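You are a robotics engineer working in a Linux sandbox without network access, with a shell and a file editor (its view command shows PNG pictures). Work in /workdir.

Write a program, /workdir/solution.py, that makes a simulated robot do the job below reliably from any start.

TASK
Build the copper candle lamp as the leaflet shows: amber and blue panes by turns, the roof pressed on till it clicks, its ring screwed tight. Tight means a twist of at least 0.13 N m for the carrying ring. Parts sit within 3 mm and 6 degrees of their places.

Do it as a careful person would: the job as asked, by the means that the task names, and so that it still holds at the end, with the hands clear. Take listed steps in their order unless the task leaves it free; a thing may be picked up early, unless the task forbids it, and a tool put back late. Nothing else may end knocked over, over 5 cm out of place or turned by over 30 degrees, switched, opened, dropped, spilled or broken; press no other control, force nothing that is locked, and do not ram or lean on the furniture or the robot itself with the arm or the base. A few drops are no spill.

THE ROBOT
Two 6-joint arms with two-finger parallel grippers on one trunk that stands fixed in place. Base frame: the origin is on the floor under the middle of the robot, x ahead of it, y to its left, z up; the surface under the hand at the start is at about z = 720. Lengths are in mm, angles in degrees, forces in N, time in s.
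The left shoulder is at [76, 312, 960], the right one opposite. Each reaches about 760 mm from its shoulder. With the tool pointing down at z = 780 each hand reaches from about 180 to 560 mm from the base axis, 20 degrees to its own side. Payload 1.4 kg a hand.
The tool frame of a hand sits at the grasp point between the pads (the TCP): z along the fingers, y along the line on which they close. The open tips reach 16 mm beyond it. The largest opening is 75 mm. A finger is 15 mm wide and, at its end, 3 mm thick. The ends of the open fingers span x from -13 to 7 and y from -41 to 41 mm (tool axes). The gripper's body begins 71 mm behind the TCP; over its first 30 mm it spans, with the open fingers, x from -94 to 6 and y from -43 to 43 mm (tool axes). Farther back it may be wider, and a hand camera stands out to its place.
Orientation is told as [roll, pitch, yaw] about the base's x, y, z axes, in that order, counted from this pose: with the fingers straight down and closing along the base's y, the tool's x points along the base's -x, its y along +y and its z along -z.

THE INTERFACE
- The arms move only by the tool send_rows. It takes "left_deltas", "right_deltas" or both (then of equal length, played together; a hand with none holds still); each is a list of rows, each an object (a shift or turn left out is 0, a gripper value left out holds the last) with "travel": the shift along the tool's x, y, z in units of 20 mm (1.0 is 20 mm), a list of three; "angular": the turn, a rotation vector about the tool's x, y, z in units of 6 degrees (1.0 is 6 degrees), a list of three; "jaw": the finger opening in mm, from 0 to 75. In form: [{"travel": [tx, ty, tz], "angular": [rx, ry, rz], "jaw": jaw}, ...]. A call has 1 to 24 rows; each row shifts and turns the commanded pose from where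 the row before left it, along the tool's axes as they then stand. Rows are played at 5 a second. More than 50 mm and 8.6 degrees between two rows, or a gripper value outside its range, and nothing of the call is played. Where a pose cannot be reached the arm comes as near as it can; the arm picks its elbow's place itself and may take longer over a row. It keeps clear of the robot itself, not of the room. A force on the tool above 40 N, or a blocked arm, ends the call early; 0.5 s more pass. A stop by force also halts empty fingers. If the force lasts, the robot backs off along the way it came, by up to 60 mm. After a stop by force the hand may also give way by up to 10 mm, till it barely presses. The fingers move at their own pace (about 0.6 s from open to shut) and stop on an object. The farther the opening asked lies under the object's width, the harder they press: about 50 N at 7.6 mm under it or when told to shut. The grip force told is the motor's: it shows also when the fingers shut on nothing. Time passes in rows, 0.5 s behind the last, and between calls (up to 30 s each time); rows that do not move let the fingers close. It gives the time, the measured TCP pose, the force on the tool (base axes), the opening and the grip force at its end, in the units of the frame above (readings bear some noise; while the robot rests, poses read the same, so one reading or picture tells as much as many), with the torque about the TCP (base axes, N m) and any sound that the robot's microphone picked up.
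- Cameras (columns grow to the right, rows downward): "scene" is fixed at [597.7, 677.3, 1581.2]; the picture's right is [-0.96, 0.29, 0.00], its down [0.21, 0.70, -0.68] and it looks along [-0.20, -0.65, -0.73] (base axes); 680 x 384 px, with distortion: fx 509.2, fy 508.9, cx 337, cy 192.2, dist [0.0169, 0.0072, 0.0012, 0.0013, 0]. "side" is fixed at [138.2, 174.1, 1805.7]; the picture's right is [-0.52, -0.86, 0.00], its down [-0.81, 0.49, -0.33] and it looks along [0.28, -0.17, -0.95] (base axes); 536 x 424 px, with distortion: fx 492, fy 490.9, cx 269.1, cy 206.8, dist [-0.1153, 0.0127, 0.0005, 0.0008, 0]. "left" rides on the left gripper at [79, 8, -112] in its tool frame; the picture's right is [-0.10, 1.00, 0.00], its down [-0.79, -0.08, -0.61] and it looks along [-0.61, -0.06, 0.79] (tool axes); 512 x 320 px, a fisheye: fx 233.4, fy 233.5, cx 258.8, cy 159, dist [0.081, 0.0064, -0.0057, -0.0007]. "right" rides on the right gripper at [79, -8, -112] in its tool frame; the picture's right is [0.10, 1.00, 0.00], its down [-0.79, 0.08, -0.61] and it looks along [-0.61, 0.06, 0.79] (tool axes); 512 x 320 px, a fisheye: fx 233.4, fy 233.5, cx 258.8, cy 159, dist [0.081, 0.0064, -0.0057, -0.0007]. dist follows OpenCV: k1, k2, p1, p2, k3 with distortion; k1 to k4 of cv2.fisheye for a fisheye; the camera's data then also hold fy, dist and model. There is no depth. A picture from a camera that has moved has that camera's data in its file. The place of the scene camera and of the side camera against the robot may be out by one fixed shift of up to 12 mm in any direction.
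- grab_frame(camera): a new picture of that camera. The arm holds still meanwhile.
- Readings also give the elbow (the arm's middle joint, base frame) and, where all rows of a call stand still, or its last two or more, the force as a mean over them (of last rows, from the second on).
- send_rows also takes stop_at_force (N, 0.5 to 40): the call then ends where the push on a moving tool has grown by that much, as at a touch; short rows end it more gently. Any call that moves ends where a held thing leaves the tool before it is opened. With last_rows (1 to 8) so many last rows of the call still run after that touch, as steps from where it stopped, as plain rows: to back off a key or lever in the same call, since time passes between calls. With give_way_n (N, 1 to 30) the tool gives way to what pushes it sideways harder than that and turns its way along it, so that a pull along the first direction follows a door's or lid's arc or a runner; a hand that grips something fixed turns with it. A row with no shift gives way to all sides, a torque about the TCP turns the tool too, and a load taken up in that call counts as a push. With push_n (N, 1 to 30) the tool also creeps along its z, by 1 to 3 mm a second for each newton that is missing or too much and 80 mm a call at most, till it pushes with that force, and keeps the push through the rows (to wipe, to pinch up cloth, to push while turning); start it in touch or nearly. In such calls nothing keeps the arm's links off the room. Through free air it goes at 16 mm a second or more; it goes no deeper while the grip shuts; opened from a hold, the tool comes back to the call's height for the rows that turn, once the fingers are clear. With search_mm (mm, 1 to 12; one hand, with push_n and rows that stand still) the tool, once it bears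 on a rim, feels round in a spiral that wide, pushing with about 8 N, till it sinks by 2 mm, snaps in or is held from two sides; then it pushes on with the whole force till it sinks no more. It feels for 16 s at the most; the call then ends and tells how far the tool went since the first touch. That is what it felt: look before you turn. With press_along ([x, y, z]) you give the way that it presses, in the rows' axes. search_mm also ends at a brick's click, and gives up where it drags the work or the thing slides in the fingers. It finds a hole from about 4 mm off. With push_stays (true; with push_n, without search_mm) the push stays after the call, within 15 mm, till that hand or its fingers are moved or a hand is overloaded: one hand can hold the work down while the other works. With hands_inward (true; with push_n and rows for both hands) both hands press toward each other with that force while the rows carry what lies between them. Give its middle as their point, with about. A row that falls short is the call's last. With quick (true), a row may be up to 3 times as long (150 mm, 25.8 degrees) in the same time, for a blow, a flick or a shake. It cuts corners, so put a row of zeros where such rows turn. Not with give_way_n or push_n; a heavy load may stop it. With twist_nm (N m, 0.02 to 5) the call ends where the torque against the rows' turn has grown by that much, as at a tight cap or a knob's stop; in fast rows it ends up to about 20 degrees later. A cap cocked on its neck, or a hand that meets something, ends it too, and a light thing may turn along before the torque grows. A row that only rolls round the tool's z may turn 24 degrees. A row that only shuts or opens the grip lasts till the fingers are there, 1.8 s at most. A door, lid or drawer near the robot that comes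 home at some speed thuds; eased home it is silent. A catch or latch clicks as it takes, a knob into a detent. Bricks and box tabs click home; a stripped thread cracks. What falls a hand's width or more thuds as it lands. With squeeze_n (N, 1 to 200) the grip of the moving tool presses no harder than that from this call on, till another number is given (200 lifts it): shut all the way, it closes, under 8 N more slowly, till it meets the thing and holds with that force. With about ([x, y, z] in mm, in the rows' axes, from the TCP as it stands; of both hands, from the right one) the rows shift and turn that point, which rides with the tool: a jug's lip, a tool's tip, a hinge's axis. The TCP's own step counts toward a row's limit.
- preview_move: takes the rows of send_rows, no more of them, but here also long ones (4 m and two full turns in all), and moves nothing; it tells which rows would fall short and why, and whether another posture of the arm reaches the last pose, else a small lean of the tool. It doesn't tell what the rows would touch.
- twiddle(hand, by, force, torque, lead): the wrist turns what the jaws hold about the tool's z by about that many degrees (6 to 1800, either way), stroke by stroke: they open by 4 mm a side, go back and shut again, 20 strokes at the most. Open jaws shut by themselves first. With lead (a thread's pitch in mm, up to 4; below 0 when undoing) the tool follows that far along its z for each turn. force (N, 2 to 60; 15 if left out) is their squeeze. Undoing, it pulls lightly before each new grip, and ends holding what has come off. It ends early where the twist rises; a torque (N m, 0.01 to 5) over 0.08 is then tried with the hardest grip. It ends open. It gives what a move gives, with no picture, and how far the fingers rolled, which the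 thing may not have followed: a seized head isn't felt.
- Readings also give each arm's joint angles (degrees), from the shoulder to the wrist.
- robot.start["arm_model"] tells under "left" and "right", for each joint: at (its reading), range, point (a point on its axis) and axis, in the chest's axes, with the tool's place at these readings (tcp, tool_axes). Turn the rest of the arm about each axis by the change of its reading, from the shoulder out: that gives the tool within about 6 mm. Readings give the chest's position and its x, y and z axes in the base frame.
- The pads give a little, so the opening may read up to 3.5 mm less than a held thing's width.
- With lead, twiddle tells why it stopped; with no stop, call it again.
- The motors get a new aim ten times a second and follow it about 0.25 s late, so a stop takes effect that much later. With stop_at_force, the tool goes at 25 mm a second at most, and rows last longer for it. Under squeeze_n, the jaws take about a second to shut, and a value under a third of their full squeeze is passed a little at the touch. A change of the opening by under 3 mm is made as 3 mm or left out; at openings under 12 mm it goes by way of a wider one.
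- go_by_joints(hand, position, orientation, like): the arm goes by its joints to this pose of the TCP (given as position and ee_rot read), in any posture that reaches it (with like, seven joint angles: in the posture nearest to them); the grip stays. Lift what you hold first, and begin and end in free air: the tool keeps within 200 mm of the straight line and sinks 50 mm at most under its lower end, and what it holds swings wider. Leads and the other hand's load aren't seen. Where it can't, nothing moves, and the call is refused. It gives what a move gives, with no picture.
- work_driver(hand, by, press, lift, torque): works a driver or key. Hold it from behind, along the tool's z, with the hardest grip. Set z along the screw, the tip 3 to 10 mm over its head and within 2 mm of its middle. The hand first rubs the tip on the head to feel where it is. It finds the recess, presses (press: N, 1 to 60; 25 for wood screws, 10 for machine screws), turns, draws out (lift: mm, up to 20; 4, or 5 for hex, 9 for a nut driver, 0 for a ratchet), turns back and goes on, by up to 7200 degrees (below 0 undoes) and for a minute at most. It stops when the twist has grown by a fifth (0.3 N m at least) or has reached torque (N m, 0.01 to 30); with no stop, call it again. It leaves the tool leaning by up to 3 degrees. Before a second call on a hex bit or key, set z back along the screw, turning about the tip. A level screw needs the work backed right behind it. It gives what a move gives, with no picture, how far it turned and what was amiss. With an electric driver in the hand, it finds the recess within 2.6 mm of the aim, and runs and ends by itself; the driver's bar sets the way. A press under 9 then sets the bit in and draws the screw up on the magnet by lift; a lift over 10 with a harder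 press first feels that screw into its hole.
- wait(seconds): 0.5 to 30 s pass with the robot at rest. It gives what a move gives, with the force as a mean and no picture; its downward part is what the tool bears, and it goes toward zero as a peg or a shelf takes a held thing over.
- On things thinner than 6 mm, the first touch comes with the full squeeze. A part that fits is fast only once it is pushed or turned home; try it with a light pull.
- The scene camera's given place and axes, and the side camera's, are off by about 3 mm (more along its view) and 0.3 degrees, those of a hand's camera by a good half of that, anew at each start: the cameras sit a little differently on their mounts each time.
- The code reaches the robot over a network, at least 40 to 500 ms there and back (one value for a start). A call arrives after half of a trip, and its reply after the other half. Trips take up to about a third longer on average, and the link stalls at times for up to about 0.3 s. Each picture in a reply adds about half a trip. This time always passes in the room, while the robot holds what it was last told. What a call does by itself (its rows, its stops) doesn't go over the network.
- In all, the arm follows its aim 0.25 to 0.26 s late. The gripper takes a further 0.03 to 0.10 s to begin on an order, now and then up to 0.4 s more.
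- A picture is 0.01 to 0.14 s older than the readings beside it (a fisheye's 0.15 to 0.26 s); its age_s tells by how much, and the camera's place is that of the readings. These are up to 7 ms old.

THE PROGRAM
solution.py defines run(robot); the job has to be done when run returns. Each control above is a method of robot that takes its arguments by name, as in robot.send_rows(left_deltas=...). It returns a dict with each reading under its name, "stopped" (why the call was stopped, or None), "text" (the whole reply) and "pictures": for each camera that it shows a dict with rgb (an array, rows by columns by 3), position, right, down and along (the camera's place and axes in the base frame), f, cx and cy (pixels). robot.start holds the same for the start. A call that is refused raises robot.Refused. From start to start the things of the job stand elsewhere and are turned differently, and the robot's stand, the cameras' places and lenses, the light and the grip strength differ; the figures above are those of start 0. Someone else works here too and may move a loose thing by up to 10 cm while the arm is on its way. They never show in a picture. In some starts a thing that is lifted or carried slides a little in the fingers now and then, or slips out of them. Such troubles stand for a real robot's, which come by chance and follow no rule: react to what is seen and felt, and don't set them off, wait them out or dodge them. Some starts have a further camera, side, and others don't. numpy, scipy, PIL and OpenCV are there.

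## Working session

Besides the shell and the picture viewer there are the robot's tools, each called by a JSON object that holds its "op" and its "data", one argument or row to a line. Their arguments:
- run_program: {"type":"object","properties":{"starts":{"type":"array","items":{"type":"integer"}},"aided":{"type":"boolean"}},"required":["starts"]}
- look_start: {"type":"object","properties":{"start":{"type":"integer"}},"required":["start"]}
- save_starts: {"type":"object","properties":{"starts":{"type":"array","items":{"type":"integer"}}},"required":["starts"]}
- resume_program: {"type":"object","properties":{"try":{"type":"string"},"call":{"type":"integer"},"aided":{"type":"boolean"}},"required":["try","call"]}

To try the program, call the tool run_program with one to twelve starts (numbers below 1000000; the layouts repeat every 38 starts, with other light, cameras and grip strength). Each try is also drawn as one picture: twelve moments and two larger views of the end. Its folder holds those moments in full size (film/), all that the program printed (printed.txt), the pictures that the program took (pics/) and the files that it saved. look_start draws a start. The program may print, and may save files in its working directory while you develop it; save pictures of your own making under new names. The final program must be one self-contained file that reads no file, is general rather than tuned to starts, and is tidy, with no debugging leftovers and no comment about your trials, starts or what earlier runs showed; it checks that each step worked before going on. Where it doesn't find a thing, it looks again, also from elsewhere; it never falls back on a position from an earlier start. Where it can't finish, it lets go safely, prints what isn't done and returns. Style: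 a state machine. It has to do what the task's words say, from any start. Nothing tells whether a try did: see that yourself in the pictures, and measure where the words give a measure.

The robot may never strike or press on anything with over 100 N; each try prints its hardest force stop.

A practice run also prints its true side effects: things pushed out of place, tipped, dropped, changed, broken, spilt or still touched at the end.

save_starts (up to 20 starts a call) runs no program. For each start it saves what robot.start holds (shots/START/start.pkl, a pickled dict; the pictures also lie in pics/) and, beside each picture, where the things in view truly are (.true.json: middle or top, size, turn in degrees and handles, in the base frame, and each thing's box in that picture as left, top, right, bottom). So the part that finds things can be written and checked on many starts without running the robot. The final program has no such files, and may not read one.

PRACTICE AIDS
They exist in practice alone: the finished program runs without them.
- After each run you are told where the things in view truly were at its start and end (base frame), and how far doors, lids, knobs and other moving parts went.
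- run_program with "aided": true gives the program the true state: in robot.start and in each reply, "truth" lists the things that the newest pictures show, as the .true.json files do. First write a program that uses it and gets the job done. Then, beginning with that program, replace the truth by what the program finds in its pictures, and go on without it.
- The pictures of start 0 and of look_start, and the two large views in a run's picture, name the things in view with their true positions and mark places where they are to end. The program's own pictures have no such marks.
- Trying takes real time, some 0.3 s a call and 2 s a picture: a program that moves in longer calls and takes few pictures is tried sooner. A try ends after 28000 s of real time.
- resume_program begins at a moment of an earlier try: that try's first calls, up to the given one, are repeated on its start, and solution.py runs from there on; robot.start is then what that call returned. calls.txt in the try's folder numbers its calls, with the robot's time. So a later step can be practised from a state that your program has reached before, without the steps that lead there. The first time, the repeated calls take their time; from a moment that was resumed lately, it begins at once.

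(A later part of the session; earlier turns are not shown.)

```bash
cd /workdir; grep -E "STATE|Setback|DROP|FOUND|Not done" runs/080_start21/log.txt | head -42 | cut -c1-200; cat src/h_job.py
```

```text
[0] STATE survey ['holder'] none t=0
[43] STATE choose ['holder'] none t=71
[43] STATE pick ['holder'] holder right 0.39 meet=False spot=None t=71
[58] STATE put_in ['holder'] holder right 0.39 meet=False spot=None t=98
[74] STATE choose ['candle'] holder right 0.39 meet=False spot=None t=120
[74] STATE pick ['candle'] candle right 0.76 meet=False spot=None t=120
[77] Setback: the candle is not where it was
[77] STATE recover ['candle'] candle right 0.76 meet=False spot=None t=125
[96] FOUND candle [396.6 73.5 721.1 yaw -0.6 tilt 0.1] parent False
[96] STATE choose ['candle'] candle right 0.76 meet=False spot=None t=160
[96] STATE pick ['candle'] candle right 0.74 meet=False spot=None t=160
[99] Setback: the candle is not where it was
[99] STATE recover ['candle'] candle right 0.74 meet=False spot=None t=166
[118] FOUND candle [398.8 73.7 722.6 yaw 1.0 tilt 0.2] parent False
[118] STATE choose ['candle'] candle right 0.74 meet=False spot=None t=200
[118] STATE pick ['candle'] candle right 0.73 meet=False spot=None t=200
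[121] Setback: the candle is not where it was
[121] STATE recover ['candle'] candle right 0.73 meet=False spot=None t=205
[138] FOUND candle [399.0 73.5 721.8 yaw -12.0 tilt 0.1] parent False
[138] STATE choose ['candle'] candle right 0.73 meet=False spot=None t=236
[138] STATE pick ['candle'] candle right 0.68 meet=False spot=None t=236
[141] Setback: the candle is not where it was
[141] STATE recover ['candle'] candle right 0.68 meet=False spot=None t=240
[151] FOUND candle [400.6 70.8 720.0 yaw 0.7 tilt 0.1] parent False
[151] STATE choose ['candle'] candle right 0.68 meet=False spot=None t=257
[151] STATE pick ['candle'] candle left 0.61 meet=False spot=None t=257
[160] DROP candle 3
[164] STATE put_in ['candle'] candle left 0.61 meet=False spot=None t=277
[182] STATE choose ['amber pane 1'] candle left 0.61 meet=False spot=None t=299
[182] STATE slide_frame ['amber pane 1'] frame right 0.40 meet=False spot=[372.0 56.0 720.0 yaw 52.0 tilt 0.0] t=299
[196] STATE choose ['amber pane 1'] frame right 0.40 meet=False spot=[372.0 56.0 720.0 yaw 52.0 tilt 0.0] t=328
[196] STATE pick ['amber pane 1'] amber pane 1 left 0.40 meet=False spot=None t=328
[205] DROP amber pane 1 4
[208] Setback: the amber pane 1 has slipped out of the fingers
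[208] STATE recover ['amber pane 1'] amber pane 1 left 0.40 meet=False spot=None t=352
[218] FOUND amber pane 1 [566.2 262.0 737.4 yaw -1.5 tilt 29.8] parent False
[218] STATE choose ['amber pane 1'] amber pane 1 left 0.40 meet=False spot=None t=369
[218] STATE pick ['amber pane 1'] amber pane 2 left 0.00 meet=False spot=None t=369
[228] STATE put_in ['amber pane 1'] amber pane 2 left 0.00 meet=False spot=None t=402
[243] STATE choose ['amber pane 1'] amber pane 2 left 0.00 meet=False spot=None t=422
[243] STATE pick ['amber pane 1'] amber pane 3 left 0.00 meet=False spot=None t=422
[251] DROP amber pane 3 2
# ---------------------------------------------------------------- the job

ORDER = ("holder", "candle", *RACK_SLOTS, "roof", "ring")
MOST_SETBACKS, MOST_MOVES, MOST_STROKES = 6, 3, 40


class Job:
    """The state machine: each state is a method that returns the next one."""

    def __init__(self, robot):
        self.robot, self.reply, self.sounds = robot, robot.start, set()
        self.calibration, self.room = Calibration(robot.start), Room()
        self.things = self.room.things
        self.arms = {side: Arm(self, side) for side in SHOULDER}
        self.scout, self.planner = Scout(self), Planner(self)
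        self.worker = Worker(self)
        self.left, self.plan, self.trouble = list(ORDER), Plan(), None
        self.surveyed = self.snug = self.tight = False
        self.setbacks = self.moves = self.strokes = 0

    def run(self):
        state = self.survey
        while state:
            try:
                state = state()
            except (Trouble, self.robot.Refused) as trouble:
                print("Setback:", trouble)
                self.trouble = trouble
                self.setbacks += 1
                for arm in self.arms.values():
                    arm.mishaps += [] if arm.parked else [arm.aim]
                state = self.report if state == self.withdraw else self.recover if self.setbacks <= MOST_SETBACKS else self.withdraw

    @property
    def holding(self):
        return next((arm for arm in self.arms.values() if arm.held), None)

    def survey(self):
        self.scout.survey()
        self.surveyed = True
        return self.choose

    def choose(self):
        """Plans the next part, and first makes things handier if that is needed."""
        if not self.left:
            return self.screw
        if self.left[0] == "roof" and self.things["frame"].shape is ROOFED_FRAME:
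            return self.press_roof
        self.plan = self.planner.part(self.left)
        if self.plan.rating < HANDY and self.moves < MOST_MOVES:
            plan = self.planner.sliding(self.left)
            plan = best_of([plan, self.planner.moving(self.left)]) if plan.rating < HANDY / 2 else plan
            if plan.rating > 1.5 * self.plan.rating + 0.02:
                self.plan = plan
                return self.slide_frame if plan.name == "frame" else self.move_part
        if self.plan.rating < HANDY / 2 and self.room.widen(10):
            return self.choose
        if self.plan.arm is None:
            self.room.missing.update([name for name in self.left if self.things[name].askew] or self.left[:1])
            raise Trouble(f"no hand can put the {self.left[0]} in")
        return self.pick

    def slide_frame(self):
        self.worker.slide_frame(self.plan.arm, self.plan.grip, self.plan.spot)
        self.moves += 1
        return self.choose

    def move_part(self):
        self.worker.pick(self.plan.arm, self.plan.name, self.plan.grip)
        self.worker.set_down(self.plan.arm, self.plan.spot)
        self.moves += 1
        return self.choose

    def pick(self):
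        self.worker.pick(self.plan.arm, self.plan.name, self.plan.grip)
        return self.hand_over if self.plan.meeting else self.put_in

    def hand_over(self):
        self.worker.hand_over(self.plan.arm, *self.plan.meeting)
        return self.put_in

    def put_in(self):
        arm, worker = self.holding, self.worker
        fit = {HOLDER: worker.fit_inside, CANDLE: worker.fit_inside, ROOF: worker.fit_roof, RING: worker.fit_ring}
        self.sounds.clear()
        fit.get(arm.held.shape, worker.fit_pane)(arm, worker.carry(arm, self.plan.seats))
        return self.press_roof if self.left[0] == "roof" else self.next_part

    def press_roof(self):
        self.plan = self.planner.pressing()
        self.worker.press_roof(self.plan.arm, self.plan.grip)
        return self.next_part

    def next_part(self):
        self.left.remove(self.plan.name)
        self.note_progress()
        return self.choose

    def note_progress(self):
        self.setbacks = self.moves = 0
        for arm in self.arms.values():
            arm.mishaps.clear()

    def screw(self):
        self.strokes += 1
        if self.strokes > MOST_STROKES:
            return self.withdraw
        arm, handling, grip, angle = self.planner.stroke(self.snug)
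        self.worker.grip_ring(arm, handling, grip)
        self.snug, self.tight = self.worker.turn_ring(arm, handling, angle)
        self.note_progress()
        return self.withdraw if self.tight else self.screw

    def recover(self):
        """Gets the hands clear, finds again what has gone astray, and takes the work up where it stands."""
        self.reply = self.robot.wait(seconds=1)
        for arm in self.arms.values():
            arm.check_hold()
        for arm in self.arms.values():
            self.worker.back_off(arm)
        if not self.surveyed:
            return self.survey
        if isinstance(self.trouble, Lost):
            self.room.missing.add(self.trouble.name)
        for name in sorted(self.room.missing, key=list(SHAPES).index):
            self.scout.search(name)
            self.room.missing.remove(name)
        mounted = {name for name, thing in self.things.items() if thing.parent is self.things["frame"]}
        if self.left and self.plan.name in mounted & set(self.left):
            return self.next_part
        self.left = self.left or ([] if "ring" in mounted else ["ring"])
        arm = self.holding
        if arm and self.plan.seats and not isinstance(self.trouble, Awkward) and self.worker.inspect(arm):
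            return self.hand_over if self.plan.meeting and arm is self.plan.arm else self.put_in
        if arm:
            self.scout.search(self.worker.put_aside(arm))
        return self.choose

    def withdraw(self):
        """Lets go safely and takes the hands clear."""
        for arm in self.arms.values():
            self.worker.back_off(arm)
        if self.holding:
            self.worker.put_aside(self.holding)
        for arm in self.arms.values():
            arm.park()
        return self.report

    def report(self):
        undone = [f"the {name} is not put in" for name in self.left] + ([] if self.tight else ["the ring is not screwed tight"])
        print("Not done: " + "; ".join(undone) if undone else "The lamp is built.")


def run(robot):
    Job(robot).run()
```

View /workdir/runs/080_start21/film.png

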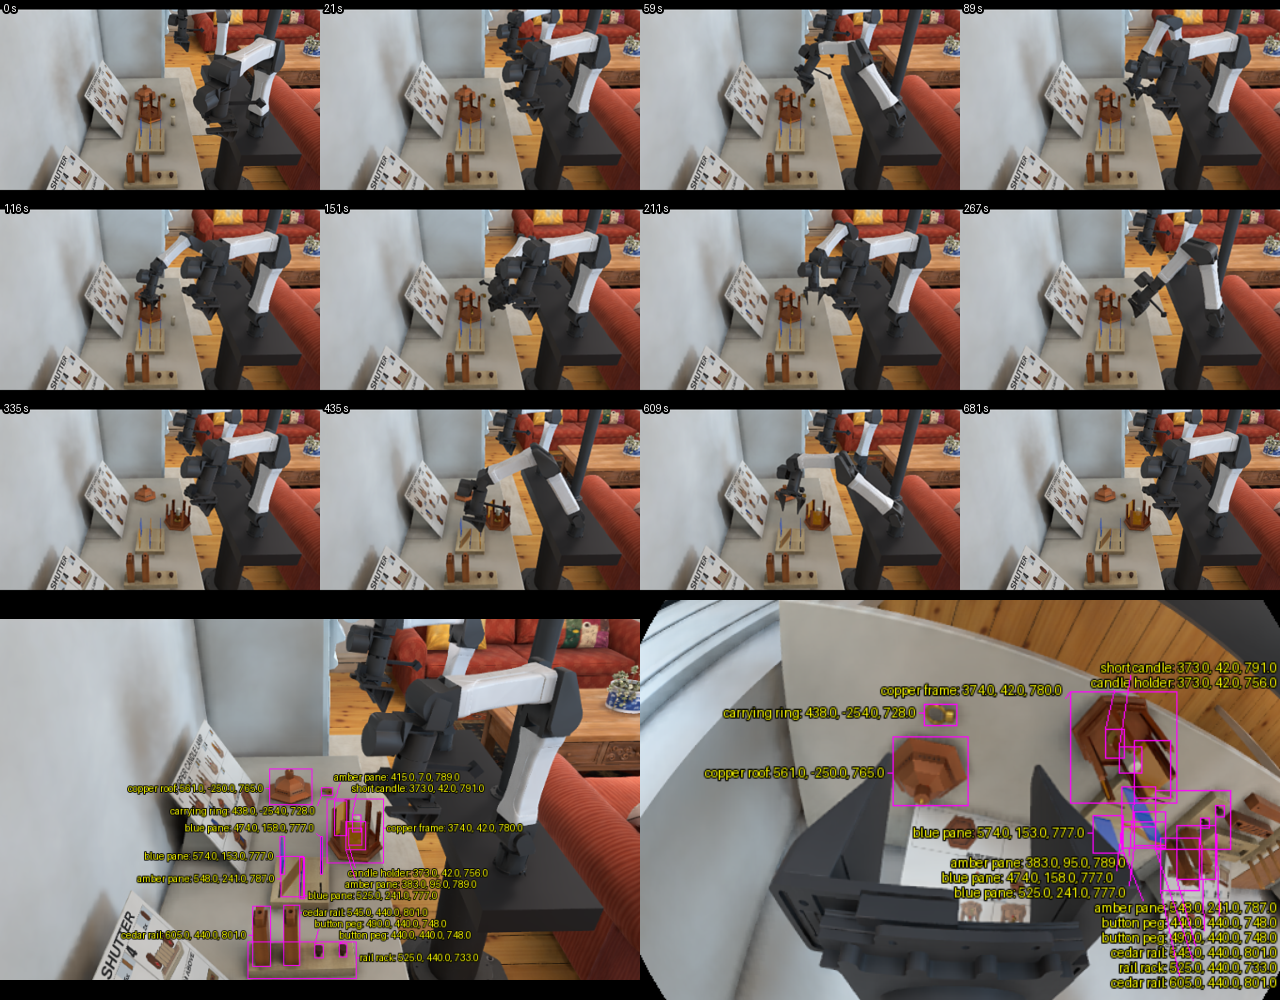

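```bash
cd /workdir; cat src/g_work.py
```

```text
# ---------------------------------------------------------------- handling the parts

TIGHT = 0.25
CLICK = "snap"
HEIGHT_BIAS = 1.5
WIGGLE = [(0, 0), (0, 2), (-1, 3), (1, 4), (-1.5, 5), (1.5, 6), (0, 6)]


def untwisted(shape, where, like):
    """For a round part, the same pose turned about its own axis to be nearest to another."""
    if shape not in (HOLDER, CANDLE):
        return where
    return where @ turn(z=bearing((inverse(where) @ like)[:3, 0]))


def outward(seat):
    return unit(seat[:3, 3] * [1, 1, 0])


class Worker:
    """Carries the plans out, by sight and feel."""

    def __init__(self, job):
        self.scout, self.planner, self.things, self.sounds = job.scout, job.planner, job.room.things, job.sounds

    @property
    def frame(self):
        return self.things["frame"]

    # -- picking up and letting go

    def check_place(self, arm, name, again=False):
        """Sights a thing that the hand is making for; tells how far that moved its record."""
        thing, before = self.things[name], self.things[name].pose
        self.scout.sight(arm.look(), name, again=again)
        thing.pose = untwisted(thing.shape, thing.pose, before)
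        return gap(before, thing.pose)[0]

    def close_in(self, arm, name, grip, tolerance):
        """Moves the hand, by sight, to a pose given in a thing's frame."""
        thing = self.things[name]
        arm.nudge(thing.pose @ grip @ inverse(arm.pose))
        for _ in range(3):
            if self.check_place(arm, name, again=True) > 12:
                raise Lost(name)
            if np.linalg.norm((inverse(arm.pose) @ thing.pose @ grip)[:3, 3] * [0.7, 1, 0.6]) < tolerance:
                return
            arm.nudge(thing.pose @ grip @ inverse(arm.pose))

    def grasp(self, arm, name, grip):
        thing = self.things[name]
        handling = handling_of(thing)
        arm.other.park()
        arm.jaws(handling.gape)
        if thing.askew:
            self.scout.look_over(arm, name)
        arm.travel(thing.pose @ grip @ STANDOFF)
        self.check_place(arm, name, again=thing.askew)
        self.close_in(arm, name, grip @ shift(z=-22), 3)
        self.close_in(arm, name, grip, 1.8)
        if handling.dip:
            inward = thing.pose[:3, 0] * np.sign(grip[0, 2])
            arm.glide(shift(*handling.dip * inward) @ arm.aim, speed=20, rest=1)
        if not arm.close_on(handling):
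            raise Lost(name)

    def pick(self, arm, name, grip):
        self.grasp(arm, name, grip)
        thing = self.things.pop(name)
        arm.hold(name, thing.pose)
        for goal in [move @ arm.aim for move in way_up(thing)]:
            arm.glide(goal, rest=1)
        self.scout.sight_held(arm.look(), arm, JUST_GRIPPED)

    def hand_over(self, giver, meeting, grip):
        taker, handling = giver.other, HANDLING[giver.held.shape]
        taker.jaws(handling.gape)
        giver.travel(meeting)
        taker.travel(giver.held.pose @ grip @ STANDOFF)
        for back in (22, 0, 0):
            self.scout.sight_held(taker.look(), giver, FROM_OTHER_HAND)
            taker.nudge(giver.held.pose @ grip @ shift(z=-back) @ inverse(taker.pose))
        if not taker.close_on(handling):
            taker.jaws(handling.gape)
            taker.glide(taker.aim @ STANDOFF, rest=1)
            raise Awkward(f"the {taker.side} hand did not get hold of the {giver.held_name}")
        where = giver.held.pose
        taker.hold(giver.held_name, where if where[:3, 2] @ taker.pose[:3, 2] < 0 else where @ PANE_FLIP)
        giver.release(14)
        giver.glide(giver.aim @ STANDOFF, rest=1)
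        self.scout.sight_held(giver.look(), taker, FROM_OTHER_HAND)

    def let_go(self, arm, place, parent=None):
        """Opens the fingers, draws the hand back and records the part at a place."""
        self.things[arm.held_name] = Thing(arm.held.shape, place, parent)
        arm.release()
        arm.glide(shift(z=30) @ arm.aim, rest=1)

    def set_down(self, arm, where):
        arm.travel(shift(z=30) @ where @ inverse(arm.held.place))
        arm.nudge(shift(z=-2) @ where @ inverse(arm.held.pose))
        self.let_go(arm, where)

    def put_aside(self, arm):
        """Sets the held part down on the table, with the hand turned as it is or pointing down, or else a pane in the rack."""
        name, rack = arm.held_name, self.things["rack"]
        arm.other.park()
        rests = [settled(arm.held.shape, tool @ arm.held.place) for tool in (arm.pose, arm.parking)]
        slots = [slot @ turn(z=yaw) for slot in self.scout.free_slots(name) for yaw in (0, 180)] if name in RACK_SLOTS else []
        where = self.planner.free_place(arm, rests, [rack.pose @ slot for slot in slots])
        if where is None:
            raise Trouble(f"there is no place for the {name}")
        self.set_down(arm, where)
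        return name

    def inspect(self, arm):
        """Looks at the held part anew, with the bare table behind it; tells whether it may go on in this grip."""
        lowest = apply(arm.held.pose, arm.held.shape.hull)[:, 2].min()
        where = self.planner.free_place(arm, [shift(z=TABLE + 60 - lowest) @ arm.held.pose])
        if where is None:
            return True
        arm.travel(where @ inverse(arm.held.place))
        return self.scout.sight_held(arm.look(), arm, JUST_GRIPPED).match > 0.5 and arm.held.shape is not CANDLE

    def slide_frame(self, arm, grip, spot):
        """Slides the frame by a post, or lifts the roofed lamp by its knob; the arm trails under the load and is aimed beyond."""
        self.grasp(arm, "frame", grip)
        hand, held = (inverse(self.frame.pose) @ tool for tool in (arm.aim, arm.pose))
        lift = HANDLING[FRAME].lift if self.frame.shape is FRAME else 24
        way = [shift(z=lift) @ between(self.frame.pose, spot, share) @ hand for share in np.linspace(0, 1, 5)]
        stopped = arm.glide(*way, speed=50, spin=15, rest=1)
        short = np.clip((spot @ held - arm.pose)[:2, 3], -15, 15)
        way = [shift(*short, z) @ spot @ hand for z in (lift, lift / 2)] + [spot @ hand]
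        stopped = stopped or arm.glide(*way, speed=25, rest=1)
        self.frame.pose = arm.aim @ inverse(hand)
        arm.release(20)
        arm.glide(shift(z=30) @ arm.aim, rest=1)
        if stopped:
            raise Lost("frame")
        self.scout.sight(arm.look(), "frame")

    def back_off(self, arm):
        """Lifts a hand, and what it holds, clear of the work."""
        arm.resume()
        height = 40
        if not arm.held:
            arm.release(12)
        elif np.linalg.norm((arm.held.centre - self.frame.centre)[:2]) < 100:
            lowest = apply(arm.held.pose, arm.held.shape.hull)[:, 2].min()
            height = max(TABLE + self.frame.shape.height + 25 - lowest, 10)
        heights = [z for z in np.linspace(0, height, 9)[1:] if arm.margin(shift(z=z) @ arm.pose) > 0]
        if heights and not arm.parked:
            arm.glide(shift(z=heights[-1]) @ arm.aim, rest=1)

    # -- putting in

    def watch(self, arm, part=True, frame=True, again=True):
        """Sights the held part and the frame in one picture; the roof hides the frame from its own hand."""
        observed = arm.held.shape is ROOF
        view = (arm.other if observed else arm).look()
        if part and self.scout.sight_held(view, arm, FROM_OTHER_HAND if observed else UNMOVED).match < 0.2:
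            raise Trouble(f"the {arm.held_name} does not show as it was held")
        if frame:
            self.scout.sight(view, "frame", again=again)
        if arm.held.shape is CANDLE:
            self.scout.sight_across(view, arm)
            self.scout.sight_cup(view)

    def offset(self, arm, place):
        return (inverse(self.frame.pose) @ arm.held.pose)[:3, 3] - place[:3, 3]

    def align(self, arm, place, tolerance, **watched):
        """Brings the held part to a place in the lamp, by sight; only the first move may go down."""
        for attempt in range(6):
            goal = untwisted(arm.held.shape, self.frame.pose @ place, arm.held.pose)
            too_high = max(arm.held.pose[2, 3] - goal[2, 3], 0) if attempt else 0
            arm.nudge(shift(z=too_high) @ goal @ inverse(arm.held.pose))
            self.watch(arm, **watched)
            if np.linalg.norm(self.offset(arm, place)[:2]) < tolerance:
                return

    @staticmethod
    def post_observer(arm, target, leans):
        """Sets the other hand where its camera sees a point from the side."""
        observer, across = arm.other, arm.pose[:3, 1]

        def merit(tool):
            sight = target - apply(tool, observer.eye)
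            square = abs(unit(sight) @ across) + unit(sight)[2] - abs(unit(sight) @ tool[:3, 1]) / 3
            return square - np.linalg.norm(sight) / 300 + min(observer.margin(tool), 20) / 100

        spots = [tool for distance in (220, 260, 310, 370)
                 for tool in observer.viewpoints(target, distance, leans, (-0.5, -0.25, 0, 0.25, 0.5))]
        observer.travel(*sorted(spots, key=merit, reverse=True)[:12:2])

    def carry(self, arm, seats):
        """Takes the held part to above the best of its seats; returns that seat."""
        handling, grip = HANDLING[arm.held.shape], inverse(arm.held.place)
        rate = self.planner.rate_place(arm, arm.held_name)
        seat = max(seats, key=lambda seat: rate(grip, seat))
        if rate(grip, seat) <= 0:
            raise Awkward(f"the {arm.held_name} can't be put in as it is held")
        arm.other.park()
        arm.travel(shift(z=handling.hover) @ self.frame.pose @ seat @ grip)
        return seat

    def fit_inside(self, arm, seat):
        """Lowers the holder or the candle between the posts and presses it into its seat, if need be nearer or farther."""
        handling = HANDLING[arm.held.shape]
        self.watch(arm, part=False, again=False)
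        self.align(arm, shift(z=handling.hover) @ seat, 3, part=False)
        to_camera = unit((inverse(self.frame.pose) @ arm.pose)[:3, 0] * [1, 1, 0])
        for nearer, feel in ((-0.2, {}), (-0.7, {}), (-2, {}), (1.5, {}), (-0.5, {"search_mm": 3})):
            for height, tolerance in ((22, 2.5), (6, 1.0)):
                self.align(arm, shift(*nearer * to_camera + (handling.entry + height) * UP) @ seat, tolerance, part=False)
            arm.press(6, rows=10, **feel)
            self.watch(arm, part=False)
            if np.all(np.abs(self.offset(arm, seat)) < [8, 8, handling.entry / 3 + 1]):
                return self.let_go(arm, seat, self.frame)
            self.correct_depth(arm, handling.entry + HEIGHT_BIAS - self.offset(arm, seat)[2])
            arm.lift_off()
        raise Trouble(f"the {arm.held_name} does not go into its seat")

    @staticmethod
    def correct_depth(arm, higher):
        """Brings a held part's record near the height of what it has touched, along the line of sight, where it is least sure."""
        sight = arm.held.pose[:3, 3] - apply(arm.pose, arm.eye)
        if 1.8 < abs(higher) < 12:
            arm.held.pose = shift(*0.75 * sight * higher / sight[2]) @ arm.held.pose

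    def probe_grooves(self, arm, seat, way):
        """Moves a pane by (aside, depth) steps from the posts' tops; tells whether it has run into the grooves, not past them."""
        entry, across = HANDLING[arm.held.shape].entry, arm.held.pose[:3, 1]
        height = self.offset(arm, seat)[2] - entry
        arm.glide(*[shift(*(aside * across - (height + depth) * UP)) @ arm.aim for aside, depth in way], speed=15, rest=2)
        self.watch(arm)
        offset = self.offset(arm, seat)
        return -2.2 < offset @ outward(seat) < 3 and entry - offset[2] > 0.75 * way[-1][1] - 2

    def fit_pane(self, arm, seat):
        """Finds the grooves with the pane's lower corners, lowers it as far as the fingers allow and lets it slide home."""
        name, handling = arm.held_name, HANDLING[arm.held.shape]
        self.watch(arm, again=False)
        for beside in (0, 0, 1.2, -1.2, 0, 0):
            self.align(arm, shift(*beside * outward(seat) + (handling.entry + 5) * UP) @ seat, 1.0)
            start = arm.aim
            if all(self.probe_grooves(arm, seat, way) for way in (WIGGLE, [(0, 15)])):
                break
            arm.glide(start, shift(z=18) @ start, speed=30, rest=1)
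            self.watch(arm)
        else:
            raise Trouble(f"the {name} does not find its grooves")
        lowest = drop_height(arm.held.shape, seat @ inverse(arm.held.place))
        for height in (lowest / 2 + 47, lowest):
            arm.nudge(self.frame.pose @ shift(z=height) @ seat @ inverse(arm.held.pose))
            if self.offset(arm, seat)[2] > height + 10:
                raise Trouble(f"the {name} does not run down its grooves")
        self.let_go(arm, seat, self.frame)
        if not self.scout.shows_seated(arm.look(), self.things[name]):
            raise Lost(name)

    def fit_roof(self, arm, seat):
        """Lowers the roof until its skirt goes over the posts."""
        handling = HANDLING[ROOF]
        self.post_observer(arm, apply(self.frame.pose, seat[:3, 3]), (35, 45, 55))
        self.watch(arm, again=False)
        for _ in range(4):
            self.align(arm, shift(z=handling.entry + 14) @ seat, 2)
            self.align(arm, shift(z=handling.entry + 4) @ seat, 1.2, frame=False)
            arm.press(5, search_mm=4)
            self.watch(arm, frame=False)
            if self.offset(arm, seat)[2] < 5:
                break
            arm.lift_off()
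        else:
            raise Trouble("the roof does not go over the posts")
        self.let_go(arm, seat, self.frame)
        self.frame.shape = ROOFED_FRAME
        del self.things["roof"]

    def press_roof(self, arm, grip):
        """Presses on the knob, harder and harder, until the roof clicks; else takes the roof off again."""
        self.grasp(arm, "frame", grip)
        start = arm.aim
        for _ in range(20):
            force = np.array(arm.reading("force"))
            if CLICK in self.sounds or force[2] > 34:
                break
            arm.glide(shift(*0.5 * force[:2], -2.5) @ arm.aim, rest=2)
        arm.glide(start, speed=30, rest=1)
        if CLICK not in self.sounds:
            self.frame.shape = FRAME
            arm.hold("roof", self.frame.pose @ shift(z=ROOF_SEAT))
            raise Trouble("the roof does not click")
        arm.release(20)
        arm.glide(shift(z=40) @ arm.aim, rest=1)
        self.scout.sight(arm.look(), "frame")

    # -- the ring

    def measure_ring(self, arm):
        """Takes the held ring's place over the stud from the side, and the lamp's from the hand's own camera."""
        view = arm.other.look()
        self.scout.sight_held(view, arm, FROM_OTHER_HAND)
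        self.scout.sight(view, "frame")
        seen = inverse(self.frame.pose) @ arm.held.pose
        view = arm.look()
        self.scout.sight(view, "frame")
        place = inverse(arm.pose) @ self.frame.pose @ seen
        lean = np.degrees(np.arctan2(place[0, 2], place[2, 2]))
        arm.held.place = shift(place[0, 3], 0, place[2, 3]) @ turn(y=lean) @ turn(z=0 if place[1, 1] > 0 else 180)
        self.scout.sight_across(view, arm)

    def fit_ring(self, arm, seat):
        """Sets the ring on the stud and gives it its first turn."""
        handling = HANDLING[RING]
        self.post_observer(arm, apply(self.frame.pose, seat[:3, 3]), (15, 25, 35, 45))
        self.measure_ring(arm)
        for feel in ({}, {"search_mm": 3}, {"search_mm": 3}, {"search_mm": 4}):
            self.align(arm, shift(z=handling.entry + 10) @ seat, 2)
            self.measure_ring(arm)
            self.align(arm, shift(z=handling.entry + 3) @ seat, 1.0)
            arm.press(4, rows=8, **feel)
            place = self.scout.ring_on_stud(arm.look(), arm.held.pose)
            if place is not None and place[2, 3] < THREAD_START + 1.5:
                break
            arm.lift_off(18)
        else:
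            raise Trouble("the ring does not go on the stud")
        arm.other.park()
        self.things["ring"] = Thing(RING, place, self.frame)
        arm.held = arm.held_name = None
        self.turn_ring(arm, handling, FIRST_STROKE)

    def check_ring(self, arm, turned=0):
        if not self.scout.sight_ring(arm.look(), turned):
            raise Lost("ring")

    def grip_ring(self, arm, handling, grip):
        ring = self.things["ring"]
        arm.other.park()
        arm.jaws(handling.gape)
        arm.travel(shift(z=handling.lift) @ ring.pose @ grip)
        for _ in range(2):
            self.check_ring(arm)
            if gap(ring.pose @ grip, arm.pose)[1] > 20:
                raise Trouble("the ring is not turned as it was")
            arm.nudge(ring.pose @ grip @ inverse(arm.pose))
        if not arm.close_on(handling):
            raise Trouble("the fingers did not close on the ring")

    def turn_ring(self, arm, handling, angle):
        """Gives the ring a stroke; tells whether it is snug, as it resists, and tight, as it takes the whole lamp along."""
        ring, yaw = self.things["ring"], bearing(self.frame.pose[:3, 0])
        gone = arm.twist(ring.pose[:3, 3], angle, 5, twist_nm=0.2)
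        snug = bool(arm.job.reply["stopped"])
        if gone < angle - 10 and handling is not RING_BY_RIM:
            gone += arm.twist(ring.pose[:3, 3], min(25, angle - gone), 2.5)
        torque = arm.reading("ft_torque")[2]
        ring.place = ring.place @ turn(z=-gone)
        arm.jaws(handling.gape)
        arm.glide(shift(z=handling.lift) @ arm.aim, rest=1)
        self.check_ring(arm, min(gone, 44))
        taken_along = 8 < (yaw - bearing(self.frame.pose[:3, 0])) % 60 < 52
        return snug, handling is not RING_BY_RIM and torque > TIGHT and taken_along and ring.place[2, 3] < THREAD_START - 1
```

```bash
cd /workdir; cat src/e_scout.py; cat fn.sh; . ./fn.sh; r 080_start21 74 100 . 200 | head -70
```

```text
# ---------------------------------------------------------------- finding the things

SURVEY_POSES = ((250, 200, -15, 0), (330, 140, 15, 15), (340, 170, -40, 15), (280, 30, -70, 5), (370, 40, -10, 20))
TABLE_CORNERS = np.array([(190.0, -490.0), (730.0, 420.0)])
JUST_GRIPPED = (0.5, 0.5, 0.5, 1.5, 2, 1.5)
FROM_OTHER_HAND = (1.5, 1.5, 1.5, 4, 4, 4)
UNMOVED = (0.05,) * 6
SIDEWAYS = (0.05, 0.05, 0.05, 0.05, 1.5, 0.05)
LEVEL = (0.05, 0.05, 0.05, 2, 2, 0.05)
SLIPPED = (0.6, 3, 0.6, 0.8, 0.3, 1)
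IN_RACK = (1, 1.5, 3, 4, 4, 1.2)
ASKEW = (1.5, 1.5, 1.5, 3, 3, 3)
ON_STUD = (0.3, 0.3, 6, 1, 1, 2)
SURE = 0.3


class Scout:
    """Finds the things on the table and keeps the room's record of them up to date."""

    def __init__(self, job):
        self.job, self.calibration, self.room, self.things = job, job.calibration, job.room, job.room.things
        self.detours = itertools.cycle(((0, 0, 0), (35, 30, 15), (-15, -35, -20)))

    def others(self, name):
        return [thing for other, thing in self.things.items() if other != name]

    def survey_views(self):
        """Views of the whole table, from other places each time."""
        views, detour = [], (*next(self.detours), 0)
        for arm in self.job.arms.values():
            arm.other.park()
            sign, free_space = np.sign(SHOULDER[arm.side][1]), arm.gauge(load=arm.held)
            for x, y, yaw, lean in np.add(SURVEY_POSES, detour):
                tool = tool_pose((x, y * sign, 1000), yaw * sign, lean)
                if arm.margin(tool) > 0 and free_space(arm.joints_for(tool)).min() > 10:
                    arm.travel(tool, exactly=False)
                    views.append(arm.look())
        return views

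    @staticmethod
    def close_view(target, earlier, arms, distance=220):
        """A view of a point, as unlike the earlier ones as can be, rather with a bent elbow; None if no arm gets one."""
        def novelty(choice):
            arm, tool = choice
            unlike = min([gap(tool, view.tool)[1] for view in earlier if view.side == arm.side],
                         default=90 - gap(tool, arm.pose)[1] / 2)
            return unlike - gap(tool, arm.pose)[0] / 50 - 40 * ramp(arm.joints_for(tool)[2], 42, 27)

        for asides, far in itertools.product(((0,), (-0.5, 0.5)), (distance, distance + 60, distance + 130)):
            choices = [(arm, tool) for arm in arms for tool in arm.viewpoints(target, far, asides=asides)]
            if choices:
                choices.sort(key=novelty, reverse=True)
                arm = choices[0][0]
                arm.other.park()
                arm.travel(*[tool for each, tool in choices if each is arm][:4], exactly=False)
                return arm.look()
        return None

    @staticmethod
    def whole_frame(view, near, span):
        """The frame's pose from one view alone, if nearly all of it shows."""
        guesses = propose(colour_field([view], copper), FRAME, FRAME.rests, near[:2] - span, near[:2] + span, 6, 3)
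        sightings = [Sighting(view, FRAME, guess, FREE, (10, 7, 5, 3, 2, 2)) for _, guess in guesses]
        sightings = [each for each in sightings if each.match > 0.6 and each.shown > 0.55 and tilt(each.pose) < 12]
        return max(sightings, key=lambda each: each.match * each.shown, default=None)

    def learn_from(self, view):
        sighting = self.whole_frame(view, self.calibration.frame()[:3, 3], 130)
        if sighting and gap(sighting.pose, self.calibration.frame())[0] > 25 and view.side in self.calibration.known:
            self.calibration.loosen_frame(50, sighting.pose)
        return bool(sighting) and self.calibration.learn(view, sighting)

    def calibrate(self, views):
        """Calibrates both arms on the frame; returns the further views taken for that."""
        first = [self.whole_frame(view, np.array([450.0, 0.0]), 250) for view in views]
        best = max(filter(None, first), key=lambda each: each.match * each.shown, default=None)
        if not best:
            raise Trouble("the frame is nowhere to be seen")
        self.calibration.loosen_frame(50, best.pose)
        for view in sorted(views, key=lambda view: view is not best.view):
            self.learn_from(view)
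        close = []
        for arm in reversed(self.job.arms.values()):
            arm.other.park()
            for _ in range(5):
                view = self.close_view(apply(self.calibration.frame(), FRAME.centre), close, [arm], 270)
                if view:
                    close.append(view)
                    self.learn_from(view)
        if len(self.calibration.known) < 2:
            raise Trouble("an arm could not be calibrated")
        self.room.add("frame", Thing(FRAME, self.calibration.frame()))
        return close

    def guesses(self, name, shape, field, corners, others):
        """Scores, poses and spreads that are worth trying for a thing; the candle stands until it has been handled."""
        rests = shape.rests[:1] if shape is CANDLE and name not in self.things else shape.rests
        distances = solids_gauge([(thing.pose, thing.shape.solids) for thing in others])
        clear = -100 if name == "rack" else min(np.ptp(shape.hull, axis=0)[:2]) / 2 - 4
        found = [(*each, ON_TABLE) for rest in rests
                 for each in propose(field, shape, [rest], *corners, 4, 4, lambda spots: distances(spots + 5 * UP) > clear)]
        if name in RACK_SLOTS:
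            found += [(score, self.things["rack"].pose @ shift(z=raised) @ slot, spread) for slot in self.free_slots(name)
                      for score, raised, spread in ((1.0, 0, IN_RACK), (0.9, RACK_TOP - RACK_FLOOR, ASKEW))]
            found += [(*propose_askew(field, shape, *corners), ASKEW)]
        return found

    @staticmethod
    def sightings(views, shape, guess, spread, count):
        """Fits of a shape in the nearest views that show it, the best first."""
        fits = (Sighting(view, shape, guess, spread) for view in sorted(views, key=lambda view: gap(view.camera, guess)[0]))
        return sorted(itertools.islice((fit for fit in fits if fit.shown > 0.4), count), key=lambda fit: -fit.match * fit.shown)

    def candidates(self, views, name, shape, corners):
        """Scores and sightings of a thing's likely poses, the best first; the candle's faint outline needs a close guess."""
        others = [thing for thing in self.others(name) if thing.parent is not self.things.get(name, False)]
        hiding = [thing for thing in others if name != "rack" and not (name in RACK_SLOTS and thing.shape is RACK)]
        views, found = [view.without(hiding) for view in views], []
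        field = colour_field(views, shape.colour, self.room.front if name in RACK_SLOTS else 0)
        for score, guess, spread in self.guesses(name, shape, field, corners, others):
            if shape is CANDLE:
                guess = next((each.pose for each in self.sightings(views, shape, guess, spread, 7)), guess)
            if sightings := self.sightings(views, racked_shape(shape.colour) if spread is IN_RACK else shape, guess, spread, 4):
                found.append((score * np.mean([each.match for each in sightings]), sightings[0]))
        return sorted(found, key=lambda each: -each[0])

    def find(self, name, views, corners):
        """Finds a thing in the views, adding close ones while in doubt; returns its pose or None."""
        shape = self.things[name].shape if name in self.things else SHAPES[name]
        if name == "rack":
            shape = racked_shape(blue, [slot for pane, slot in RACK_SLOTS.items()
                                        if "blue" in pane and (pane not in self.things or self.in_rack(pane))])
        close, visited = [], []
        while True:
            found = self.candidates(views + close, name, shape, corners)
            score, best = found[0] if found else (0, None)
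            rival = max((other for other, each in found if np.linalg.norm(apply(each.pose - best.pose, shape.centre)) > 8
                         or abs(each.pose[:3, 2] @ best.pose[:3, 2]) < 0.9), default=0)
            if len(visited) == 4 or (score > SURE and best.match > 0.5 and rival < 0.8 * score):
                needed = 0.4 if name not in self.things and rival < 0.7 * score else 0.5
                return best.pose if best and best.match > needed else None
            spots = [apply(each.pose, shape.centre) for other, each in found if other >= 0.6 * score]
            visited.append(min(spots, key=lambda spot: sum(np.linalg.norm(spot - earlier) < 40 for earlier in visited),
                               default=np.r_[corners.mean(0), TABLE]))
            close += filter(None, [self.close_view(visited[-1], close, self.job.arms.values())])

    def in_rack(self, name):
        return self.things[name].parent is self.things["rack"]

    def free_slots(self, name):
        """The rack's slots in which no other pane stands."""
        taken = [thing.place for thing in self.others(name) if thing.parent is self.things["rack"]]
        return [slot for slot in RACK_SLOTS.values() if all(gap(slot, place)[0] > 20 for place in taken)]

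    def table_front(self, views):
        """Where the grey table top begins."""
        xs = np.arange(150.0, 480.0, 3.0)
        floor = lattice(xs, np.arange(-220, 300, 8), (TABLE,)).reshape(len(xs), -1, 3)
        greys = seen = 0
        for view in views:
            view = view.without(self.things.values())
            pixels = view.pixels(apply(inverse(view.camera), floor))
            shown = sample(view.unhidden, pixels, cv2.BORDER_CONSTANT)
            greys = greys + (shown * (hue_saturation_value(sample(view.image, pixels))[1] < 0.2)).sum(1)
            seen = seen + shown.sum(1)
        rise = np.convolve(greys / (seen + 1), np.r_[np.ones(5), -np.ones(5)], "valid")
        nearest = min(thing.centre[0] for thing in self.things.values())
        return min(xs[5 + rise.argmax()], nearest) if rise.max() > 1.2 else nearest

    def survey(self):
        views = self.survey_views()
        views += self.calibrate(views)
        for name in ("roof", "rack", "holder", "ring", "candle"):
            where = self.find(name, views, TABLE_CORNERS)
            if where is None:
                raise Trouble(f"the {name} is nowhere to be seen")
            self.room.add(name, Thing(SHAPES[name], where))
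            if name == "rack":
                self.things.update({pane: Thing(SHAPES[pane], slot, self.things[name]) for pane, slot in RACK_SLOTS.items()})
        self.room.front, self.room.top = self.table_front(views), TABLE

    def search(self, name):
        """Looks for a thing round its last place, then on the whole table."""
        thing = self.things[name]
        if thing.parent is self.things["frame"] and self.mounted(name):
            return
        if self.in_rack(name):
            before = thing.pose
            self.search("rack")
            if gap(before, thing.pose)[0] > 8:
                return
        where = self.find(name, list(self.views_round(name, self.job.arms.values(), 280)), thing.centre[:2] + [[-130], [130]])
        if where is None:
            where = self.find(name, self.survey_views(), TABLE_CORNERS)
        if where is None:
            raise Trouble(f"the {name} is nowhere to be seen")
        if name == "frame":
            where = where @ turn(z=60 * round((bearing(thing.pose[:3, 0]) - bearing(where[:3, 0])) / 60))
        if name in RACK_SLOTS and tilt(where) > 90:
            where = where @ PANE_FLIP
        thing.place, thing.parent = where, None
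        for slot in self.free_slots(name) if name in RACK_SLOTS else ():
            if gap(self.things["rack"].pose @ slot, where)[0] < 6 and tilt(where) < 5:
                thing.place, thing.parent = slot, self.things["rack"]
        if name == "candle" and thing.lying:
            self.find_wick(thing)

    def find_wick(self, candle):
        """Turns the record of a lying candle end for end if the wick's thin line shows at its foot."""
        lines = np.zeros(2)
        for view in self.views_round("candle", self.job.arms.values(), 180, 4):
            self.sight(view, "candle", again=True)
            for k, end in enumerate((STANDING, CANDLE_FLIP)):
                wick = apply(inverse(view.camera) @ candle.pose @ end, np.outer(CANDLE_HEIGHT + np.arange(1.5, 5), UP))
                across = np.outer(np.arange(-4, 4.1, 0.5), unit(np.cross(wick[0], wick[-1])))
                profile = sample(view.image, view.pixels(wick[:, None] + across)).mean((0, 2))
                lines[k] += np.abs(2 * profile[3:-3] - profile[:-6] - profile[6:]).max()
        if lines[1] > lines[0]:
            candle.pose = candle.pose @ CANDLE_FLIP

    def views_round(self, name, arms, distance, count=3):
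        """Takes close views of a thing from several sides, one by one."""
        views = []
        while len(views) < count and (view := self.close_view(self.things[name].centre, views, arms, distance)):
            views.append(view)
            yield view

    def mounted(self, name):
        """Looks whether the ring or a pane sits on the lamp after all; a pane's check needs a clear view of the frame."""
        views = self.views_round(name, self.job.arms.values(), 200, 5)
        if name == "ring":
            return any(self.sight_ring(view) for view in views)
        clear = (view for view in views if self.sight(view, "frame", again=True).match > 0.45)
        return any(self.shows_seated(view, self.things[name]) for view in clear)

    def look_over(self, arm, name):
        """Has an arm's own camera sight a thing that may be hidden from it as the hand closes in."""
        for view in self.views_round(name, [arm], 200, 4):
            if self.sight(view, name, again=True).shown > 0.6:
                return

    def hiding(self, view, name):
        """The things that may stand between the camera and a thing, or share its colour."""
        thing, eye = self.things[name], view.camera[:3, 3]
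        depth = np.linalg.norm(thing.centre - eye)
        found = [other for other in self.others(name) if other is not thing.parent and not (thing.askew and other.shape is RACK)
                 and (np.linalg.norm(other.centre - eye) < depth or other.shape.colour is thing.shape.colour)]
        return found + [arm.held for arm in self.job.arms.values() if arm.held]

    def sight(self, view, name, turned=0, again=False):
        """Brings the record of a thing up to date from a view; it may have been turned clockwise.

        A thing that is looked at again keeps its record if too little of it shows.
        """
        thing, view = self.things[name], view.without(self.hiding(view, name))
        spread = IN_RACK if thing.parent else ASKEW if thing.askew else ON_TABLE
        guess = settled(thing.shape, thing.pose) if spread is ON_TABLE else thing.pose
        sighting = max((Sighting(view, thing.shape, guess @ turn(z=-yaw), spread, (9, 6, 4, 3, 2, 2))
                        for yaw in np.arange(0, turned + 1, 11)), key=lambda each: each.match)
        if sighting.match > 0.45 and sighting.support > 14:
            thing.pose = sighting.pose
        elif not (again and (sighting.match > 0.2 or sighting.shown < 0.2)):
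            raise Lost(name)
        return sighting

    @staticmethod
    def shows_seated(view, pane):
        """Whether a pane's top edge shows where it stands once the pane is home."""
        points = lattice((0,), np.linspace(-18, 18, 19), PANE_HEIGHT + np.arange(-4.5, 10.6, 0.5))
        pixels = view.pixels(apply(inverse(view.camera) @ pane.pose, points)).reshape(19, -1, 2)
        tint = pane.shape.edge_colour(np.log(sample(view.image, pixels) + 0.05) / 3) * 1.8
        return np.median(tint[:, :-6] - tint[:, 6:], axis=0).max() > 0.15

    def sight_ring(self, view, turned=0):
        """Brings the record of the ring on its stud up to date; tells whether it is there."""
        place = self.ring_on_stud(view, self.things["ring"].pose, turned)
        if place is not None:
            self.things["ring"].place = place
        return place is not None

    def ring_on_stud(self, view, guess, turned=0):
        """Sights the lamp; returns the ring's place on it, or None if it isn't there."""
        lamp = self.sight(view, "frame", turned).pose
        guess = inverse(lamp) @ guess
        for yaws in ((0,), range(0, 180, 15)):
            guesses = [lamp @ shift(z=guess[2, 3]) @ turn(z=bearing(guess[:3, 0]) + yaw) for yaw in yaws]
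            best = max((Sighting(view, RING, each, ON_STUD, (5, 4, 3, 2, 2)) for each in guesses), key=lambda each: each.support)
            if best.match > 0.5:
                place = inverse(lamp) @ best.pose
                return shift(z=place[2, 3]) @ turn(z=bearing(place[:3, 0]))
        return None

    def sight_cup(self, view):
        """Refines the lamp's place by the rim of the holder's cup, if that shows."""
        frame, holder = self.things["frame"], self.things["holder"]
        rim = Sighting(view.without(self.hiding(view, "holder")), CUP_RIM, holder.pose, LEVEL, (5, 4, 3, 2, 2))
        if rim.match > 0.65 and rim.shown > 0.4:
            frame.pose = shift(*(rim.pose - holder.pose)[:3, 3]) @ frame.pose

    @staticmethod
    def sight_across(view, arm):
        """Fits only where the held part shows across the fingers, so that it counts as the same camera sees the lamp."""
        arm.held.pose = Sighting(view, arm.held.shape, arm.held.pose, SIDEWAYS, (4, 3, 2, 2), arm.pose).pose

    def sight_held(self, view, arm, spread=UNMOVED):
        """Brings the record of how a part sits in the hand up to date; it may have slid or swung between the pads.

        The candle hangs straight, and its outline would not tell a swing.
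        """
        held, pads = arm.held, arm.pose @ shift(*PAD)
        view = view.without([thing for thing in self.things.values() if thing.shape.colour is held.shape.colour is copper])
        sighting = kept = Sighting(view, held.shape, held.pose, spread, (4, 3, 2, 2), pads)

        def slid(downs, swings, needed):
            swings, loose = ((0,), JUST_GRIPPED) if held.shape is CANDLE else (swings, np.maximum(spread, SLIPPED))
            guesses = [shift(z=-down) @ turn_about(pads[:3, 3], swing * pads[:3, 1]) @ held.pose
                       for down in downs for swing in swings]
            best = max((Sighting(view, held.shape, guess, loose, (8, 5, 3, 2, 2), pads) for guess in guesses),
                       key=lambda each: each.support)
            return best if best.match > max(sighting.match + 0.15, needed) else sighting

        if sighting.match < 0.85:
            sighting = slid((-5, 0, 3, 6), range(-14, 15, 7), 0.55)
        if sighting.match < 0.6:
            sighting = slid(range(-24, 25, 6), range(-42, 43, 7), 0.75)
        if sighting is not kept or spread is not UNMOVED:
            held.pose = sighting.pose
        return sighting


r(){ awk -F'[][]' -v a=$2 -v b=$3 '$2>=a && $2<=b' /workdir/runs/$1/log.txt | grep -E "${4:-.}" | cut -c1-${5:-200}; }
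[74] STATE choose ['candle'] holder right 0.39 meet=False spot=None t=120
[74] STATE pick ['candle'] candle right 0.76 meet=False spot=None t=120
[75]   jaws right 42 -> 41.7 N 0.0
[77]   see candle 0.42/0.95 [402.8 74.4 719.8 yaw 5.7 tilt 0.2] [401.0, 58.0, 750.0] y53.0 t0
[77] Setback: the candle is not where it was
[77] STATE recover ['candle'] candle right 0.76 meet=False spot=None t=125
[79]   jaws left 75 -> 74.9 N 0.1
[80]   jaws right 54 -> 53.4 N 0.1
[87] cand candle 3 [(0.25, 0.53, 396, 74, 0), (0.14, 0.31, 263, 0, 89), (0.13, 0.33, 282, -41, 0)]
[89] cand candle 4 [(0.27, 0.53, 396, 74, 0), (0.08, 0.22, 292, 32, 89), (0.08, 0.31, 390, 78, 89)]
[92] cand candle 5 [(0.24, 0.59, 396, 73, 0), (0.07, 0.31, 390, 78, 89), (0.05, 0.23, 363, 97, 89)]
[94] cand candle 6 [(0.26, 0.59, 396, 73, 0), (0.07, 0.31, 390, 78, 89), (0.04, 0.2, 360, 99, 89)]
[96] cand candle 7 [(0.28, 0.59, 396, 73, 0), (0.06, 0.39, 395, 116, 90), (0.04, 0.26, 387, 76, 89)]
[96] FOUND candle [396.6 73.5 721.1 yaw -0.6 tilt 0.1] parent False
[96] STATE choose ['candle'] candle right 0.76 meet=False spot=None t=160
[96] STATE pick ['candle'] candle right 0.74 meet=False spot=None t=160
[97]   jaws right 42 -> 41.7 N 0.2
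[99]   see candle 0.34/1.00 [399.5 71.9 720.4 yaw -4.4 tilt 0.0] [401.0, 58.0, 750.0] y53.0 t0
[99] Setback: the candle is not where it was
[99] STATE recover ['candle'] candle right 0.74 meet=False spot=None t=166
```

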